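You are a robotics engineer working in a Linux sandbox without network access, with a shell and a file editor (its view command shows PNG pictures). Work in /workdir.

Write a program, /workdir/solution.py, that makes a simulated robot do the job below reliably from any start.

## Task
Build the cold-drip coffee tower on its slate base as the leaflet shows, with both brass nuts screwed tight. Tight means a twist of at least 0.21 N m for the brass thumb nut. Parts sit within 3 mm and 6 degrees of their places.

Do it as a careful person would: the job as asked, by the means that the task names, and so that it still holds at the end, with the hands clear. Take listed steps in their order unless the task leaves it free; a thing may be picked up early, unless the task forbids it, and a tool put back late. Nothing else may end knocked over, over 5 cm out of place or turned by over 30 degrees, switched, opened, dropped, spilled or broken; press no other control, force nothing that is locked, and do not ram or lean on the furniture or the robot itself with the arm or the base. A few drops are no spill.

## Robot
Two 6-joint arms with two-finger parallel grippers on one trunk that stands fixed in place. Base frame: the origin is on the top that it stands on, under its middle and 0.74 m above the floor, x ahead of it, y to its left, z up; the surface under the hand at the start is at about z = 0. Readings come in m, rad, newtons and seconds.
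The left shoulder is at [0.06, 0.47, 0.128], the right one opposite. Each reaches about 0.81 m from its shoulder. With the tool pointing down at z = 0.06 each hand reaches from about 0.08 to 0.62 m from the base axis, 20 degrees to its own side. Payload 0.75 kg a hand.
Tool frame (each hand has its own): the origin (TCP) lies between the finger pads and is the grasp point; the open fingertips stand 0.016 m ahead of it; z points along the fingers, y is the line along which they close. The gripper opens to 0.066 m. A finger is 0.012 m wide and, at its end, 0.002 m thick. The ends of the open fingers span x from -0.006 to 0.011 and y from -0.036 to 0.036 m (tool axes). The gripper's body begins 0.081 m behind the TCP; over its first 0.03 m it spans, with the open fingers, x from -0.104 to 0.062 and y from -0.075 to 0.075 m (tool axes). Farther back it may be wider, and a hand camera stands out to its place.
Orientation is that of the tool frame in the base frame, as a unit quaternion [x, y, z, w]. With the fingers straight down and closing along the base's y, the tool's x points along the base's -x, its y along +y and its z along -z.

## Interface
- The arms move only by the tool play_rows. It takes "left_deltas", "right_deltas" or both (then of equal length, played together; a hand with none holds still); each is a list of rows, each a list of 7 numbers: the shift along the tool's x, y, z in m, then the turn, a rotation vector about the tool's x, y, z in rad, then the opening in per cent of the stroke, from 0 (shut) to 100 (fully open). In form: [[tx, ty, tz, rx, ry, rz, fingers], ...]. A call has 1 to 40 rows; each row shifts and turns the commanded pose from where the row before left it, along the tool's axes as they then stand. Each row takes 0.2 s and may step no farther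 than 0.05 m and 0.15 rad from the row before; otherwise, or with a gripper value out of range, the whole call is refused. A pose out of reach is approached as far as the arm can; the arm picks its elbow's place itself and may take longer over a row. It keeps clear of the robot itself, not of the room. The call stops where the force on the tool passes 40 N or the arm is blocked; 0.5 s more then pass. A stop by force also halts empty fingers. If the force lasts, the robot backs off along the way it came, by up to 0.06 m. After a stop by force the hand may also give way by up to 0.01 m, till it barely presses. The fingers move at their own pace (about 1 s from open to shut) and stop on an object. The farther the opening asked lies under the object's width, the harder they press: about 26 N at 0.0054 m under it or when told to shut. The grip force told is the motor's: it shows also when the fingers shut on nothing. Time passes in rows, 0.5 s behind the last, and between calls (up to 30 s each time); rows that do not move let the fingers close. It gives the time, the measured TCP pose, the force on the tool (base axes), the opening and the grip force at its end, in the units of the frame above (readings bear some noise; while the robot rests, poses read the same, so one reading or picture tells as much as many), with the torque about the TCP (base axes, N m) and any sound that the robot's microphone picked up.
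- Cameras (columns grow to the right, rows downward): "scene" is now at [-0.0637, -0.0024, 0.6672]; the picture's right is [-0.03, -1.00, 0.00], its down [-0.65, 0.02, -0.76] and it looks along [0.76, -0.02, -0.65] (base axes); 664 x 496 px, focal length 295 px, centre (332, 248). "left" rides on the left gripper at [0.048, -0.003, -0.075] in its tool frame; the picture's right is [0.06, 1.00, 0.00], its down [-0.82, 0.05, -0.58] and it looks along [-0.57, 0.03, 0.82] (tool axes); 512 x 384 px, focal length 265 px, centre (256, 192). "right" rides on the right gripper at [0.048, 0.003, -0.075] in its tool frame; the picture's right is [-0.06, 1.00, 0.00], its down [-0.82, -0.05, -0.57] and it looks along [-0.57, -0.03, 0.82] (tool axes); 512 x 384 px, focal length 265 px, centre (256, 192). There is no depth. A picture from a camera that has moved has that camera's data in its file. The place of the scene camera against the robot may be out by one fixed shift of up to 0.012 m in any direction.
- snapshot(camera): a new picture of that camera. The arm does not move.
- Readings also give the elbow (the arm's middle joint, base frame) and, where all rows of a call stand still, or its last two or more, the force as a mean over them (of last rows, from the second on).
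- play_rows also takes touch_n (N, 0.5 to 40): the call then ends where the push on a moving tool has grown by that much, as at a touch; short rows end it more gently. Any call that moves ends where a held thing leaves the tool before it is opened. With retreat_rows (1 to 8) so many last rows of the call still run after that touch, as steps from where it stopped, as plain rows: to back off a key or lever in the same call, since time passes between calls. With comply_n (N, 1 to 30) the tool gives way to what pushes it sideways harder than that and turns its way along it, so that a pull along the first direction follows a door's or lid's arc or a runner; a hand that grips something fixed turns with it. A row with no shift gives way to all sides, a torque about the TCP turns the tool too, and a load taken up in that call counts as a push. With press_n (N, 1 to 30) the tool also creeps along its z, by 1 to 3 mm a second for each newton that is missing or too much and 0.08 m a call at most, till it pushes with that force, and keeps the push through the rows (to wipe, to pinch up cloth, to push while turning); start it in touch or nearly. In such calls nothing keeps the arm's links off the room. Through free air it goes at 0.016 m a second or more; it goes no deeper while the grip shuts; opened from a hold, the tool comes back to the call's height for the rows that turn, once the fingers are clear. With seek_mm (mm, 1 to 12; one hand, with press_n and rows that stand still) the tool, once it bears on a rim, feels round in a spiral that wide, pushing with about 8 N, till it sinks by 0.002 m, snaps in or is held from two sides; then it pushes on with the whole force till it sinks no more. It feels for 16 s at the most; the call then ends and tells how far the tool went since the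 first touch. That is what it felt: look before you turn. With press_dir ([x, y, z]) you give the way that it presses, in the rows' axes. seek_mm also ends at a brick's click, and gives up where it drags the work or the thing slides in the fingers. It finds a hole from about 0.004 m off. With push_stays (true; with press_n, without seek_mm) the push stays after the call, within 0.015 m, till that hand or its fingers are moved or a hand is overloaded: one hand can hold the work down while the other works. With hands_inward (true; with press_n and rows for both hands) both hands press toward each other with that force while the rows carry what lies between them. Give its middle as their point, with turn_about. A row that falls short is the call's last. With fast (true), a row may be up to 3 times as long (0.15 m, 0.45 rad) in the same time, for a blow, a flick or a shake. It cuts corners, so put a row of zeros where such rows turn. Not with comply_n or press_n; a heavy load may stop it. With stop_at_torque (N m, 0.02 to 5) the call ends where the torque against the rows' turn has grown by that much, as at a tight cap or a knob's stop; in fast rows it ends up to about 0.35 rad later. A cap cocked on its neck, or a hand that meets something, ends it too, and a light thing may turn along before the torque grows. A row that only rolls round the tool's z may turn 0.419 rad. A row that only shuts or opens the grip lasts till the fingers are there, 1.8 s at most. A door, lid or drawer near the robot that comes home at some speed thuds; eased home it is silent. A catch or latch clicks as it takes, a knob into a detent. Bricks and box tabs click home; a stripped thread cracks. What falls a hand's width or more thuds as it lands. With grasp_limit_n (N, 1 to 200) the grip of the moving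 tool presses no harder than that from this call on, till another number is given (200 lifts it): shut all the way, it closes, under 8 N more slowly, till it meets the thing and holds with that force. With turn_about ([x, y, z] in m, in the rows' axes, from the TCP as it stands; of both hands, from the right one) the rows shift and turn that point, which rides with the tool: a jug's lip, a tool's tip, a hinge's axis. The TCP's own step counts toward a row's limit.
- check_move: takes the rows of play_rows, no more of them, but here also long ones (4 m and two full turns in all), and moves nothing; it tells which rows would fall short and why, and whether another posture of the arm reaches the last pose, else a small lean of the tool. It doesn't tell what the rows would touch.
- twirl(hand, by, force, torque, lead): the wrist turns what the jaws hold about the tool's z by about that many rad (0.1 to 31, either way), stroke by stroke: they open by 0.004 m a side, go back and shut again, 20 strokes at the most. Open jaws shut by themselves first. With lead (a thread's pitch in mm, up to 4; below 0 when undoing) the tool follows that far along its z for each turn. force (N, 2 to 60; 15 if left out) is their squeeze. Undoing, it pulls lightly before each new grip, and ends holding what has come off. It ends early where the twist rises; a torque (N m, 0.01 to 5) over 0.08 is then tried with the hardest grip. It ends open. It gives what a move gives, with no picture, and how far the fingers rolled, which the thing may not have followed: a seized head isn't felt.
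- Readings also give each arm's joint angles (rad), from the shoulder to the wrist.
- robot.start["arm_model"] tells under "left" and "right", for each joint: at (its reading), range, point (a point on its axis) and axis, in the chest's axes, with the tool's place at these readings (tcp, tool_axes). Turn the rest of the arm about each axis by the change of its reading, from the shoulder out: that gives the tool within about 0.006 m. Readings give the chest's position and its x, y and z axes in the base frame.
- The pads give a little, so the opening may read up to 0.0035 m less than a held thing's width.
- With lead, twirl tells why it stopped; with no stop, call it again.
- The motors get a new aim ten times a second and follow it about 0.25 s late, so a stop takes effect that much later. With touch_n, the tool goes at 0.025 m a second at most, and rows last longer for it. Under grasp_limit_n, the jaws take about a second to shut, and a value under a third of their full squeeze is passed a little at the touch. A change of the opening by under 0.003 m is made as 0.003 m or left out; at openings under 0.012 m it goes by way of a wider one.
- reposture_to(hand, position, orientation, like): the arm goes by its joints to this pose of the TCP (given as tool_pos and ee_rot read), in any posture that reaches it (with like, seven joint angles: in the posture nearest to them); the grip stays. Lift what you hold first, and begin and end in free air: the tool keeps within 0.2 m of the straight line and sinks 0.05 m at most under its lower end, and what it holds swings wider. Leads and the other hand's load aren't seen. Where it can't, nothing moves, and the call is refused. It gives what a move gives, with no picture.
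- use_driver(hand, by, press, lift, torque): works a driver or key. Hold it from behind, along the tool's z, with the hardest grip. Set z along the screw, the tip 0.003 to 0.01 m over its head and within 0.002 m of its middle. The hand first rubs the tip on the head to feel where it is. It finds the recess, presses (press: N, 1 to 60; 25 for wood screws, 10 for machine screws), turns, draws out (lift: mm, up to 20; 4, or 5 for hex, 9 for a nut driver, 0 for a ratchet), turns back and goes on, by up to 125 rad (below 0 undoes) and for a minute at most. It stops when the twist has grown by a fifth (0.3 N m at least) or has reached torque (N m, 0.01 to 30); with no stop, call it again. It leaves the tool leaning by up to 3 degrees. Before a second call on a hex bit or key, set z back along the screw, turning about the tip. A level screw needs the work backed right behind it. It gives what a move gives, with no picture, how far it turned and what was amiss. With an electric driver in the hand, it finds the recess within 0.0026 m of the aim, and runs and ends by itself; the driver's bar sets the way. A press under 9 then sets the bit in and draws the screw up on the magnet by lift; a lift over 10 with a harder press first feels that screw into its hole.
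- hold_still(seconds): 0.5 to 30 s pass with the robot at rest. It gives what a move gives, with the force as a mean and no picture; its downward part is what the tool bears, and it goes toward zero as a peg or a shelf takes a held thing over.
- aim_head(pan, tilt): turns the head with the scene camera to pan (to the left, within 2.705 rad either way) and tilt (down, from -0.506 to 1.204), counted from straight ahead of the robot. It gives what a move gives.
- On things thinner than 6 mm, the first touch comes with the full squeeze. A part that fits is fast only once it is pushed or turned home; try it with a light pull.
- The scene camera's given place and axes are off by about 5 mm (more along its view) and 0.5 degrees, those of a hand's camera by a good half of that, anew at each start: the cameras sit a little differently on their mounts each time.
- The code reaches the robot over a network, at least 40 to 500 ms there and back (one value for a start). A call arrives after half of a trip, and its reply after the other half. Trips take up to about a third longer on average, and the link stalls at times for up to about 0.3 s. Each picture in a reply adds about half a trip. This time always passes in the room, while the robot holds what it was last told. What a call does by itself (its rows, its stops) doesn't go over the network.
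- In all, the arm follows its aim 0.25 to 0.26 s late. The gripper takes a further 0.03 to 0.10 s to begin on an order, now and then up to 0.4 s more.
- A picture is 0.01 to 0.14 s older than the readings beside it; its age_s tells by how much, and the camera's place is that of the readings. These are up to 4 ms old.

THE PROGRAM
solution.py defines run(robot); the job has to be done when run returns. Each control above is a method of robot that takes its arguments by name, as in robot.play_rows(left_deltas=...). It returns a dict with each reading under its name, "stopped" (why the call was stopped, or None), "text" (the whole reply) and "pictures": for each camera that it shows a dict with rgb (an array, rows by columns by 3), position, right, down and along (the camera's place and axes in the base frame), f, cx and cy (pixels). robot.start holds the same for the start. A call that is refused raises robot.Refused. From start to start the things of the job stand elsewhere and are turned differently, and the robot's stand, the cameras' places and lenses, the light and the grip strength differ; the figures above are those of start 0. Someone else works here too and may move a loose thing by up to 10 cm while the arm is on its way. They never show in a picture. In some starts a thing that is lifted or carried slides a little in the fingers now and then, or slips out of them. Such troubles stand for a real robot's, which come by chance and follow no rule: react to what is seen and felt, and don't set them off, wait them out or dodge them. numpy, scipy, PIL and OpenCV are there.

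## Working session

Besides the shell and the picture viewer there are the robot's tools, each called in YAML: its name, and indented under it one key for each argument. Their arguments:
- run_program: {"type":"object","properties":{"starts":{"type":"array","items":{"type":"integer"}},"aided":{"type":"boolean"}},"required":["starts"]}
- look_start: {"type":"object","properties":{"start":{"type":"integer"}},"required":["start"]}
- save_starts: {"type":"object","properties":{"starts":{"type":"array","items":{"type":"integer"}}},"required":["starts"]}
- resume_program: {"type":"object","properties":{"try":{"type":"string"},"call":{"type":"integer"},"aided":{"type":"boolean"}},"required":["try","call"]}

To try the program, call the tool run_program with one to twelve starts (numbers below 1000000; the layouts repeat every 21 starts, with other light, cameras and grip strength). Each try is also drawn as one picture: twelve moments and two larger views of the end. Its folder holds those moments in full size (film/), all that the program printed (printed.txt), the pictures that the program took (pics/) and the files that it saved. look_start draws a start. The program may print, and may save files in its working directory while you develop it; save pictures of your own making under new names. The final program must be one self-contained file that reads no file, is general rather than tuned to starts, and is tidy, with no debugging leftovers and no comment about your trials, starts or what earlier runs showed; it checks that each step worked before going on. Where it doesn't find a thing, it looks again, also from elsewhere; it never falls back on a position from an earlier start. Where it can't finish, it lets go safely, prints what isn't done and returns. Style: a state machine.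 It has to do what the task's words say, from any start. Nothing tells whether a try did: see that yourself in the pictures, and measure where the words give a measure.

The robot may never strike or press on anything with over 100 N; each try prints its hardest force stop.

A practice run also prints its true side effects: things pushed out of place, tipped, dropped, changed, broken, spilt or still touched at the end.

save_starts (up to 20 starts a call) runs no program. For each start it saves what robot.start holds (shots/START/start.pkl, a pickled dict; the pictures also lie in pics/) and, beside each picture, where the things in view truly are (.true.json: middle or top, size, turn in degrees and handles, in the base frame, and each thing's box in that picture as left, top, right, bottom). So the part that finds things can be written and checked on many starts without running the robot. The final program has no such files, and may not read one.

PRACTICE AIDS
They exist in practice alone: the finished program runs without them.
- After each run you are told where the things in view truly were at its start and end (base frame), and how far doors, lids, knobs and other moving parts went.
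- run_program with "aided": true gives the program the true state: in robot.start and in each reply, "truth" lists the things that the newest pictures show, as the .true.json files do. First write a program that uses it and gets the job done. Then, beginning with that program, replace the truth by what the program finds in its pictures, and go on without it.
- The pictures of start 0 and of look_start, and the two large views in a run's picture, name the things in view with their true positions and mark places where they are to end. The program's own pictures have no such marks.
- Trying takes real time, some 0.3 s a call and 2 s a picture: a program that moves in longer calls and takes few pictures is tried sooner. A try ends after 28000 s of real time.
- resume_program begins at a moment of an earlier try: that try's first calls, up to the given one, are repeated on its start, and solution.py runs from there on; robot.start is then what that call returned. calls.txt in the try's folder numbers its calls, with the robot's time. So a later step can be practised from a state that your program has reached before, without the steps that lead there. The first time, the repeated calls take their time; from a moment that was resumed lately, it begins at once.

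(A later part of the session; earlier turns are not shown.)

```bash
cd /workdir && ls -la && wc -l src/*
```

```text
total 122664
drwxr-xr-x 10 agent agent     4096 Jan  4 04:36 .
drwxr-xr-x 22 root  root      4096 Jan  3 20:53 ..
drwxr-xr-x  2 agent agent     4096 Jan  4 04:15 __pycache__
-rw-r--r--  1 agent agent     1272 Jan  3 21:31 aid.py
-rw-r--r--  1 agent agent     2207 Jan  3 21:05 am.py
-rw-r--r--  1 agent agent 58875871 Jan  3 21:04 b1.pkl
-rw-r--r--  1 agent agent      993 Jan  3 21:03 b1.py
-rw-r--r--  1 agent agent    19382 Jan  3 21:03 b1c.pkl
-rw-r--r--  1 agent agent 58877226 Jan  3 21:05 b2.pkl
-rw-r--r--  1 agent agent      850 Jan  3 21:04 b2.py
-rw-r--r--  1 agent agent      199 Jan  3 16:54 build.py
-rw-r--r--  1 agent agent     5459 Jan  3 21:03 bundle.py
-rw-r--r--  1 agent agent    57809 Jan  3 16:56 camerr.pkl
-rw-r--r--  1 agent agent     1305 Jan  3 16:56 camerr.py
-rw-r--r--  1 agent agent  7319070 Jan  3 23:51 col.pkl
-rw-r--r--  1 agent agent     2185 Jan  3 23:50 col.py
-rw-r--r--  1 agent agent     1900 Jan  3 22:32 ctl.py
-rw-r--r--  1 agent agent      681 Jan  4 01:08 d.py
-rw-r--r--  1 agent agent     2393 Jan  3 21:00 dev.py
-rw-r--r--  1 agent agent     1684 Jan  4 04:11 drag1.py
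-rw-r--r--  1 agent agent     2130 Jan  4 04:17 drag2.py
-rw-r--r--  1 agent agent     1397 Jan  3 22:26 dry.py
-rw-r--r--  1 agent agent     2760 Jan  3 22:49 e.py
-rw-r--r--  1 agent agent     1129 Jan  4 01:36 e1_.py
-rw-r--r--  1 agent agent      285 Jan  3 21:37 ed.py
-rw-r--r--  1 agent agent      929 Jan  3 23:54 f1.py
-rw-r--r--  1 agent agent     2467 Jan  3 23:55 f2.py
-rw-r--r--  1 agent agent      729 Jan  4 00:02 f3.py
-rw-r--r--  1 agent agent      614 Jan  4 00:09 f3.sh
-rw-r--r--  1 agent agent      381 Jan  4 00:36 f4.py
-rw-r--r--  1 agent agent      387 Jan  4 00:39 f5.py
-rw-r--r--  1 agent agent     3555 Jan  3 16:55 fingercal.py
-rw-r--r--  1 agent agent      150 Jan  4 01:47 full.py
-rw-r--r--  1 agent agent      864 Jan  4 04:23 h1.py
-rw-r--r--  1 agent agent     8919 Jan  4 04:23 harness.py
-rw-r--r--  1 agent agent     2187 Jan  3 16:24 kin.py
-rw-r--r--  1 agent agent      867 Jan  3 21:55 main1.py
-rw-r--r--  1 agent agent     3792 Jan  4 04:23 mock.py
-rw-r--r--  1 agent agent     3823 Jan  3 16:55 mounts.pkl
-rw-r--r--  1 agent agent     1523 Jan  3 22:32 nut1.py
-rw-r--r--  1 agent agent     2056 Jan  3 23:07 nut2.py
-rw-r--r--  1 agent agent     1646 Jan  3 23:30 nut3.py
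-rw-r--r--  1 agent agent     2191 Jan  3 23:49 nut4.py
-rw-r--r--  1 agent agent      855 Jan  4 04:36 nuty.py
-rw-r--r--  1 agent agent      324 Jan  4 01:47 ov.py
-rw-r--r--  1 agent agent      325 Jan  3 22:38 p1.py
-rw-r--r--  1 agent agent      737 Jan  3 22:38 p2.py
drwxr-xr-x  2 agent agent     4096 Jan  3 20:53 pics
-rw-r--r--  1 agent agent     1257 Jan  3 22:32 plot.py
-rw-r--r--  1 agent agent     2675 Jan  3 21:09 prof.py
-rw-r--r--  1 agent agent      478 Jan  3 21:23 rec.py
-rw-r--r--  1 agent agent     2559 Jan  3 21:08 replay.py
-rw-r--r--  1 agent agent     1747 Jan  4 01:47 rp.py
drwxr-xr-x 67 agent agent     4096 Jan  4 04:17 runs
-rw-r--r--  1 agent agent      874 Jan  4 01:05 s1.py
-rw-r--r--  1 agent agent     1479 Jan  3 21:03 shapes.py
-rw-r--r--  1 agent agent     1185 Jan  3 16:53 sheet.py
drwxr-xr-x 22 agent agent     4096 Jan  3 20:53 shots
-rw-r--r--  1 agent agent     1927 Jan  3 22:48 simc.py
-rw-r--r--  1 agent agent   110786 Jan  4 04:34 sol.py
-rw-r--r--  1 agent agent     2130 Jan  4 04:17 solution.py
drwxr-xr-x  2 agent agent     4096 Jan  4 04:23 src
drwxr-xr-x  3 agent agent     4096 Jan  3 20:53 start0
-rw-r--r--  1 agent agent     1242 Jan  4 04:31 sv.py
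-rw-r--r--  1 agent agent     1560 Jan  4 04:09 t.py
-rw-r--r--  1 agent agent      777 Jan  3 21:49 t1.py
-rw-r--r--  1 agent agent     1169 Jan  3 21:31 t2.py
-rw-r--r--  1 agent agent     1204 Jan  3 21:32 t3.py
-rw-r--r--  1 agent agent     1268 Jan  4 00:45 t4.py
-rw-r--r--  1 agent agent      689 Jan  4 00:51 t5.py
-rw-r--r--  1 agent agent      714 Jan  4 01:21 t6.py
-rw-r--r--  1 agent agent     1886 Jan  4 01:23 t7.py
-rw-r--r--  1 agent agent      761 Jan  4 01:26 t8.py
-rw-r--r--  1 agent agent      853 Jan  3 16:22 tab.py
-rw-r--r--  1 agent agent      500 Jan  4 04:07 tm.py
-rw-r--r--  1 agent agent     1213 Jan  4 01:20 top.py
drwxr-xr-x  2 agent agent     4096 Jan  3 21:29 v
-rw-r--r--  1 agent agent      418 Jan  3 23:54 vis.py
-rw-r--r--  1 agent agent     2198 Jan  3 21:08 vt.py
-rw-r--r--  1 agent agent      530 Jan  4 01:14 w1.py
drwxr-xr-x  2 agent agent     4096 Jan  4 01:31 worlds
-rw-r--r--  1 agent agent     1288 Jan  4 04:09 zoom.py
   110 src/10_frames.py
    58 src/15_kinematics.py
   184 src/20_solids.py
    70 src/25_things.py
   116 src/27_kinds.py
   165 src/30_fitting.py
   206 src/35_scene.py
   206 src/38_finding.py
   189 src/40_arm.py
   279 src/45_planning.py
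    93 src/47_siting.py
   217 src/50_bench.py
   217 src/60_skills.py
   176 src/70_machine.py
  2286 total
```

```bash
cd /workdir && cat src/10_frames.py src/15_kinematics.py src/20_solids.py src/25_things.py
```

```text
import enum
from collections import Counter
from copy import copy
from dataclasses import dataclass
from functools import cache, cached_property
from itertools import islice, product, takewhile

import cv2
import numpy as np
from scipy.spatial import ConvexHull
from scipy.spatial.distance import cdist
from scipy.spatial.transform import Rotation

MM = 0.001
DEG = np.pi / 180
UP = np.array([0.0, 0.0, 1.0])


# ---------------------------------------------------------------- frames

def rot_x(a):
    c, s = np.cos(a), np.sin(a)
    return np.array([[1, 0, 0], [0, c, -s], [0, s, c]])


def rot_y(a):
    c, s = np.cos(a), np.sin(a)
    return np.array([[c, 0, s], [0, 1, 0], [-s, 0, c]])


def rot_z(a):
    c, s = np.cos(a), np.sin(a)
    return np.array([[c, -s, 0], [s, c, 0], [0, 0, 1]])


def turn(vector):
    return cv2.Rodrigues(np.array(vector, float))[0]


def turn_vector(matrix):
    return Rotation.from_matrix(matrix).as_rotvec()


def frame(origin=(0, 0, 0), axes=None):
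    pose = np.eye(4)
    pose[:3, 3] = origin
    if axes is not None:
        pose[:3, :3] = axes
    return pose


def inverse(pose):
    axes = pose[:3, :3].T
    return frame(-axes @ pose[:3, 3], axes)


def carry(pose, points):
    return np.asarray(points, float) @ pose[:3, :3].T + pose[:3, 3]


def shifted(pose, shift):
    return frame(pose[:3, 3] + shift, pose[:3, :3])


def nudged(pose, step):
    """The pose shifted by step[:3] and turned about its origin by step[3:], in outer axes."""
    return frame(pose[:3, 3] + step[:3], turn(step[3:6]) @ pose[:3, :3])


def step_between(a, b):
    return np.r_[b[:3, 3] - a[:3, 3], turn_vector(b[:3, :3] @ a[:3, :3].T)]


def norm(vector):
    return float(np.linalg.norm(vector))


def unit(vectors):
    vectors = np.asarray(vectors, float)
    return vectors / np.maximum(np.linalg.norm(vectors, axis=-1, keepdims=True), 1e-12)


def swing(a, b):
    """The shortest turn that takes direction a to direction b."""
    axis = np.cross(a, b)
    angle = np.arctan2(norm(axis), np.dot(a, b))
    return turn(unit(axis) * angle) if norm(axis) > 1e-9 else rot_x(angle)


def angle_between(a, b):
    return np.arctan2(norm(np.cross(a, b)), np.dot(a, b))


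def wrap(angle, period=2 * np.pi):
    return (angle + period / 2) % period - period / 2


def heading(vector):
    return np.arctan2(vector[1], vector[0])


def compass(angle):
    return np.array([np.cos(angle), np.sin(angle), 0.0])


def tool_axes(bearing, lean, roll=0.0):
    """Tool leaning from straight down toward a bearing; at roll 0 its camera is on the near side."""
    return rot_z(bearing) @ rot_y(np.pi - lean) @ rot_z(roll)


# ---------------------------------------------------------------- arm kinematics (in the shoulder's frame)

SHOULDERS = {"left": np.array([0.06, 0.47, 0.128]), "right": np.array([0.06, -0.47, 0.128])}
JOINT_SIGNS = {"left": np.array([-1, 1, 1, -1, 1, -1]), "right": np.ones(6)}
UPPER_ARM = np.array([0.05955, 0, 0.3])
FOREARM = 0.3
HAND_LENGTH = 0.1997
FULL_OPEN, EMPTY = 66 * MM, 3 * MM
LEVERS = np.array([0.55, 0.55, 0.42, 0.2, 0.22, 0.12])  # about how far each joint moves the hand per radian
# Narrower than the true ranges: the elbow and the wrist are kept from stretching straight.
JOINT_LOW = np.array([-1.75, -1.3, 0.42, -2.9, 0.22, -3.0])
JOINT_HIGH = np.array([1.75, 1.19, 2.85, 2.9, 2.16, 3.0])


def stride(a, b):
    return norm((a - b) * LEVERS)


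def link_frames(q):
    """The frames that turn with the six joints; the last one lies at the tool's point."""
    waist = rot_z(q[0])
    upper = waist @ rot_y(q[1])
    fore = upper @ rot_y(q[2])
    elbow = upper @ UPPER_ARM
    wrist = elbow + fore[:, 2] * FOREARM
    rolled = fore @ rot_z(q[3])
    bent = rolled @ rot_y(q[4])
    return [frame(axes=waist), frame(axes=upper), frame(elbow, fore), frame(wrist, rolled), frame(wrist, bent),
            frame(wrist + bent[:, 2] * HAND_LENGTH, bent @ rot_z(q[5]))]


def joint_twists(frames):
    """Columns of [shift of the origin, turn] for one radian of each joint."""
    axes = np.array([link[:3, axis] for link, axis in zip(frames, (2, 1, 1, 2, 1, 2))])
    return np.hstack([np.cross([link[:3, 3] for link in frames], axes), axes]).T


def jacobian(frames, point):
    """Columns of [shift of a point on the tool, turn] for one radian of each joint."""
    twists = joint_twists(frames)
    return np.vstack([twists[:3] + np.cross(twists[3:].T, point).T, twists[3:]])


def joint_angles(pose):
    """The angles that give a tool pose with the elbow up, or None beyond the arm's length."""
    wrist = pose[:3, 3] - pose[:3, 2] * HAND_LENGTH
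    upper, kink = norm(UPPER_ARM), np.arctan2(UPPER_ARM[0], UPPER_ARM[2])
    cosine = (wrist @ wrist - upper ** 2 - FOREARM ** 2) / (2 * upper * FOREARM)
    if abs(cosine) > 1:
        return None
    bend, waist = np.arccos(cosine), heading(wrist)
    shoulder = (np.arctan2(np.hypot(*wrist[:2]), wrist[2]) - kink
                - np.arctan2(FOREARM * np.sin(bend), upper + FOREARM * cosine))
    rest = (rot_z(waist) @ rot_y(shoulder + bend + kink)).T @ pose[:3, :3]
    return np.array([waist, shoulder, bend + kink, heading(rest[:, 2]),
                     np.arccos(np.clip(rest[2, 2], -1, 1)), np.arctan2(rest[2, 1], -rest[2, 0])])


# ---------------------------------------------------------------- solids
# Every piece knows its signed distance (for hiding and clearance) and its edges (for fitting).

class Section:
    """Signed distance to a closed polygon, looked up in a fine grid."""
    CELL, MARGIN = 0.25 * MM, 6 * MM

    def __init__(self, polygon):
        self.low = polygon.min(0) - self.MARGIN
        self.high = polygon.max(0) + self.MARGIN
        cols, rows = np.ceil((self.high - self.low) / self.CELL).astype(int) + 1
        mask = np.zeros((rows, cols), np.uint8)
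        corners = np.round((polygon - self.low) / self.CELL * 16).astype(np.int32)
        cv2.fillPoly(mask, [corners], 1, shift=4)
        outside = cv2.distanceTransform(1 - mask, cv2.DIST_L2, cv2.DIST_MASK_PRECISE)
        inside = cv2.distanceTransform(mask, cv2.DIST_L2, cv2.DIST_MASK_PRECISE)
        self.grid = (outside - inside + mask) * self.CELL

    def distance(self, u, v):
        cu, cv = np.clip(u, self.low[0], self.high[0]), np.clip(v, self.low[1], self.high[1])
        cols = ((cu - self.low[0]) / self.CELL + 0.5).astype(int)
        rows = ((cv - self.low[1]) / self.CELL + 0.5).astype(int)
        near = self.grid[rows, cols]
        beyond = np.hypot(u - cu, v - cv)
        return np.where(beyond > 0, np.hypot(near, beyond + self.MARGIN / 2), near)


def edge_samples(starts, ends, normals_a, normals_b, spacing=3 * MM):
    """Rows of [point, direction, one face's normal, the other's, length] along straight edges."""
    lengths = np.linalg.norm(ends - starts, axis=1)
    counts = np.where(lengths > 1e-6, np.ceil(lengths / spacing), 0).astype(int)
    edge = np.repeat(np.arange(len(counts)), counts)
    share = (np.arange(len(edge)) - np.repeat(np.cumsum(counts) - counts, counts) + 0.5) / counts[edge]
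    points = starts[edge] + (ends - starts)[edge] * share[:, None]
    return np.column_stack([points, unit(ends - starts)[edge], normals_a[edge], normals_b[edge],
                            lengths[edge] / counts[edge]])


def loft_edges(rings, spacing=3 * MM):
    """Edges of the skin over closed anticlockwise rings, from the bottom face to the top face."""
    ahead = np.roll(rings, -1, axis=1)
    faces = unit(np.cross(ahead[1:] - rings[:-1], rings[1:] - ahead[:-1]))
    cap = np.zeros_like(faces[:1]) + UP
    skin = np.concatenate([-cap, faces, cap])
    around = (rings, ahead, skin[:-1], skin[1:])
    upward = (rings[:-1], rings[1:], faces, np.roll(faces, 1, axis=1))
    return np.vstack([edge_samples(*(a.reshape(-1, 3) for a in group), spacing) for group in (around, upward)])


def circle(radius, centre=(0, 0), corners=48):
    angles = np.arange(corners) * 2 * np.pi / corners
    return np.column_stack([np.cos(angles), np.sin(angles)]) * radius + centre


def rectangle(half_x, half_y, centre=(0, 0)):
    return np.array([[-1, -1], [1, -1], [1, 1], [-1, 1]]) * (half_x, half_y) + np.array(centre, float)


def at_height(outline, z):
    return np.column_stack([outline, np.full(len(outline), z)])


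class Turned:
    """A round piece; its profile (radius, height in mm) runs from the bottom face to the top face."""

    def __init__(self, profile, centre=(0, 0)):
        self.profile = np.array(profile, float) * MM
        self.centre = np.array(centre, float) * MM
        self.section = Section(np.vstack([self.profile, self.profile[::-1] * (-1, 1)]))
        self.rings = np.array([at_height(circle(r, self.centre), z) for r, z in self.profile])
        self.edges = loft_edges(self.rings)

    def distance(self, points):
        radius = np.hypot(points[:, 0] - self.centre[0], points[:, 1] - self.centre[1])
        return self.section.distance(radius, points[:, 2])


class Slab:
    """An anticlockwise outline drawn out between two heights (mm)."""

    def __init__(self, outline, bottom, top):
        outline = np.array(outline, float) * MM
        self.middle, self.half = (top + bottom) / 2 * MM, (top - bottom) / 2 * MM
        self.section = Section(outline)
        self.rings = np.array([at_height(outline, bottom * MM), at_height(outline, top * MM)])
        self.edges = loft_edges(self.rings)

    def distance(self, points):
        across = self.section.distance(points[:, 0], points[:, 1])
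        along = np.abs(points[:, 2] - self.middle) - self.half
        return np.hypot(np.maximum(across, 0), np.maximum(along, 0)) + np.minimum(np.maximum(across, along), 0)


class Block:
    """The convex hull of some corners (mm). Of its edges only the given lines are fitted."""

    def __init__(self, corners, lines=()):
        corners = np.array(corners, float) * MM
        self.planes = np.unique(ConvexHull(corners).equations.round(5), axis=0)
        self.rings = corners[None]
        starts, ends = np.reshape(lines, (-1, 2, 3)).transpose(1, 0, 2) * MM
        self.edges = edge_samples(starts, ends, starts * 0 + UP, starts * 0 - UP, 1.5 * MM)

    def distance(self, points):
        return (points @ self.planes[:, :3].T + self.planes[:, 3]).max(1)


def box(low, high):
    return Block([(x, y, z) for x in (low[0], high[0]) for y in (low[1], high[1]) for z in (low[2], high[2])])


class Solid:
    """Pieces put together, less the holes cut into them."""
    CREASE = np.cos(42 * DEG)

    def __init__(self, pieces, holes=(), halo=0.5 * MM):
        self.pieces, self.holes, self.halo = pieces, holes, halo
        self.corners = np.vstack([piece.rings.reshape(-1, 3) for piece in pieces])
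        self.centre = (self.corners.min(0) + self.corners.max(0)) / 2
        self.radius = np.linalg.norm(self.corners - self.centre, axis=1).max()
        edges = np.vstack([piece.edges for piece in pieces] + [self.hole_edges(hole) for hole in holes])
        self.edges = edges[np.abs(self.distance(edges[:, :3])) < 0.5 * MM]
        self.creased = (self.edges[:, 6:9] * self.edges[:, 9:12]).sum(1) < self.CREASE

    @staticmethod
    def hole_edges(hole):
        edges = hole.edges.copy()
        for normal in (edges[:, 6:9], edges[:, 9:12]):
            normal[:, :2] *= -1
        return edges

    def distance(self, points):
        near = np.min([piece.distance(points) for piece in self.pieces], axis=0)
        for hole in self.holes:
            near = np.maximum(near, -hole.distance(points))
        return near

    def standing(self, spot, axes):
        """Its pose with these axes, its middle over a spot and its lowest point on the table."""
        middle = axes @ self.centre
        return frame((spot[0] - middle[0], spot[1] - middle[1], -(self.corners @ axes[2]).min()), axes)

    @cached_property
    def hull(self):
        return Block(self.corners / MM)

    @cache
    def skin(self, spacing):
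        """Points all over the surface, about that far apart."""
        low, high = self.corners.min(0) - spacing / 2, self.corners.max(0) + spacing / 2
        counts = np.ceil((high - low) / spacing).astype(int) + 1
        points = np.stack(np.meshgrid(*map(np.linspace, low, high, counts)), -1).reshape(-1, 3)
        points = points[np.abs(self.distance(points) - 0.4 * spacing) < 0.6 * spacing]
        for _ in range(4):
            slope = [self.distance(points + nudge) - self.distance(points - nudge) for nudge in np.eye(3) * 0.5 * MM]
            points = points - unit(np.transpose(slope)) * self.distance(points)[:, None]
        return points

    def outline(self, eye):
        """The edge samples that would show from a point, and which of them border on what lies behind."""
        sight = eye - self.edges[:, :3]
        front_a = (sight * self.edges[:, 6:9]).sum(1) > 0
        front_b = (sight * self.edges[:, 9:12]).sum(1) > 0
        shows = (front_a != front_b) | (self.creased & front_a)
        return self.edges[shows], (front_a != front_b)[shows]

    def hides(self, points, eye, margin=-0.3 * MM):
        """Which points have this solid between them and the eye."""
        length = np.linalg.norm(eye - points, axis=1)
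        rays = (eye - points) / length[:, None]
        nearest = ((self.centre - points) * rays).sum(1)
        chord = (self.radius + margin) ** 2 - ((self.centre - points) ** 2).sum(1) + nearest ** 2
        half = np.sqrt(np.maximum(chord, 0))
        along, end = np.maximum(nearest - half, 1.2 * MM), np.minimum(nearest + half, length - 12 * MM)
        hidden = np.zeros(len(points), bool)
        live = np.flatnonzero(along < end)
        while len(live):
            gap = self.distance(points[live] + rays[live] * along[live, None]) - margin
            hidden[live] = gap < 0
            along[live] += np.maximum(gap, 1.5 * MM)
            live = live[(gap >= 0) & (along[live] < end[live])]
        return hidden


# ---------------------------------------------------------------- the hand and the things (mm)

def finger(side):
    """One finger in the tool's frame with the jaws shut."""
    near_tip, far_tip, outer_tip = (8.3, 0, 15.8), (-1.5, 0, 15.9), (8.3, 1.55, 15.8)
    far_inner, near_outer = (-18.2, 4.67, -30), (15.3, 18, -20)
    corners = [near_tip, far_tip, outer_tip, (-1.5, 1.55, 15.9), far_inner, near_outer, (-14.4, 18, -20),
               (19, 5, -38), (19, 24, -38), (-26.9, 7, -55), (-26.9, 24, -55), (19, 7, -55), (19, 24, -55)]
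    lines = [(near_tip, far_tip), (far_tip, far_inner), (outer_tip, near_outer)]
    flip = np.array([1, side, 1])
    return Solid([Block(corners * flip, lines * flip), box(*(((-22, 7, -75), (25, 25, -36)) * flip))], halo=1.2 * MM)


def shelf(boss, middle, ends):
    cap, neck = np.linspace(-np.pi / 2, np.pi / 2, 17), np.arcsin(16 / boss)
    bulge = np.linspace(neck, np.pi - neck, 19)
    half = np.vstack([np.column_stack([POST_X + 16 * np.cos(cap), 16 * np.sin(cap)]),
                      np.column_stack([np.cos(bulge), np.sin(bulge)]) * boss])
    holes = [Turned([(r, 0.3), (r, 9.7)], (x, 0)) for x, r in ((0, middle), (-POST_X, ends), (POST_X, ends))]
    return Solid([Slab(np.vstack([half, -half]), 0.3, 9.7)], holes)


def ring_seat(x, y, outer, top):
    return Turned([(outer - 4, 8), (outer, 8), (outer, top), (outer - 4, top), (outer - 4, 8)], (x, y))


def turned(*profile):
    return Solid([Turned(profile)])


FINGERS = {side: finger(side) for side in (1, -1)}
GRIPPER = Solid([box((-25, -72, -100), (25, 72, -71)), box((-26, -26, -222), (26, 26, -100)),
                 box((-104, -23, -134), (-26, 23, -90)), box((38, -13, -92), (62, 13, -72))])

FOREARM_HULL = Solid([box((-42, -42, -40), (42, 42, 330))])

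POST_X, BASE_TOP = 65.0, 26.3
BASE = Solid([Slab(rectangle(94.8, 59.7), 1.7, BASE_TOP), box((-75, -40, 0), (75, 40, 2))],
             [Turned([(28.7, 21), (28.7, BASE_TOP)])]
             + [Slab(rectangle(7.4, 7.4, (x, 0)), 6, BASE_TOP) for x in (-POST_X, POST_X)])
FRAME_BOARD = Solid([Slab(rectangle(139.6, 129.5), 0, 7.8)]
                    + [box((x - half, y - 4, 7.8), (x + half, y + 4, 15.6))
                       for half, x, y in ((72.5, 52, 42), (72.5, 52, -42), (40, -81, -5), (40, -81, -65))])
GLASS_BOARD = Solid([Slab(rectangle(139.6, 129.5), 0, 8)]
                    + [ring_seat(*seat) for seat in
                       ((-98, -5, 22, 28), (0, -5, 25.1, 40.8), (98, -5, 16.9, 37), (0, 85, 28.7, 40.7),
                        (98, 85, 14.1, 21.2), (-98, -90, 21.3, 16), (98, -90, 22, 14.6))])
LEAFLET = Solid([Block([(x, y, z) for x in (-210, 210) for y, z in ((-97, 4), (-93, 0), (50, 261), (46, 265))],
                       [((-210, y, z), (210, y, z)) for y, z in ((46, 265), (-97, 4))]
                       + [((x, 46, 265), (x, -97, 4)) for x in (-210, 210)]),
                 Slab(rectangle(210, 93, (0, 4)), 0, 2),
                 Block([(x, y, z) for x in (-140, 140) for y, z in ((-90, 2), (85, 2), (50, 250))])])

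POST = Solid([Slab(rectangle(6.9, 6.9), -18, 0), Slab(rectangle(9.95, 9.95), 0, 99.8),
              Turned([(7.4, 99.8), (7.4, 179.8), (3.6, 179.8), (3.6, 202), (2, 204)])])
WIDE_SHELF = shelf(33, 25.2, 8.6)
NARROW_SHELF = shelf(23, 13.2, 5)
CARAFE = turned((25.9, 0), (27.9, 2), (27.9, 41), (26.2, 48.5), (22.4, 56.4), (22.4, 62.7), (19.3, 62.7), (19.3, 4))
FUNNEL = turned((8, 0), (17, 12), (17, 17.3), (26.1, 17.3), (26.1, 29.6), (22, 29.6), (1.8, 8))
BEAKER = turned((20, 0), (23.5, 5.5), (23.5, 33), (28.8, 33), (28.8, 45.5), (21.7, 45.5), (21.7, 4))
SIEVE = turned((16.8, 0), (20.2, 5.1), (20.2, 30.7), (24.8, 30.7), (24.8, 39.7), (17.8, 39.7), (17.8, 4))
SPREADER = turned((14.4, 0), (16.5, 2.7), (16.5, 7.5), (21.9, 7.5), (21.9, 10), (7.4, 11.3), (7.4, 24))
NUT = turned((4.5, 13), (4.5, 0), (7.6, 0), (7.6, 6), (13.9, 6), (13.9, 16.9), (1, 18.7))
DRIPPER = turned((1.8, 0), (3.3, 10.5), (9.3, 12.6), (12.1, 18), (12.1, 28.3), (17.7, 28.3), (17.7, 43.9),
                 (10.8, 43.9), (10.8, 30))
GLOBE = turned((7.3, 0), (9, 2.1), (9, 11.8), (20.3, 14.9), (27, 25.2), (27.7, 34.2), (27.7, 43.1), (26.4, 51.8),
               (21.3, 61), (21.3, 68), (18.5, 68), (18.5, 20))
STOPPER = turned((15, 0), (17.5, 3), (17.5, 7), (21.9, 7), (21.9, 10), (7.4, 11.7), (7.4, 24.3))
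```

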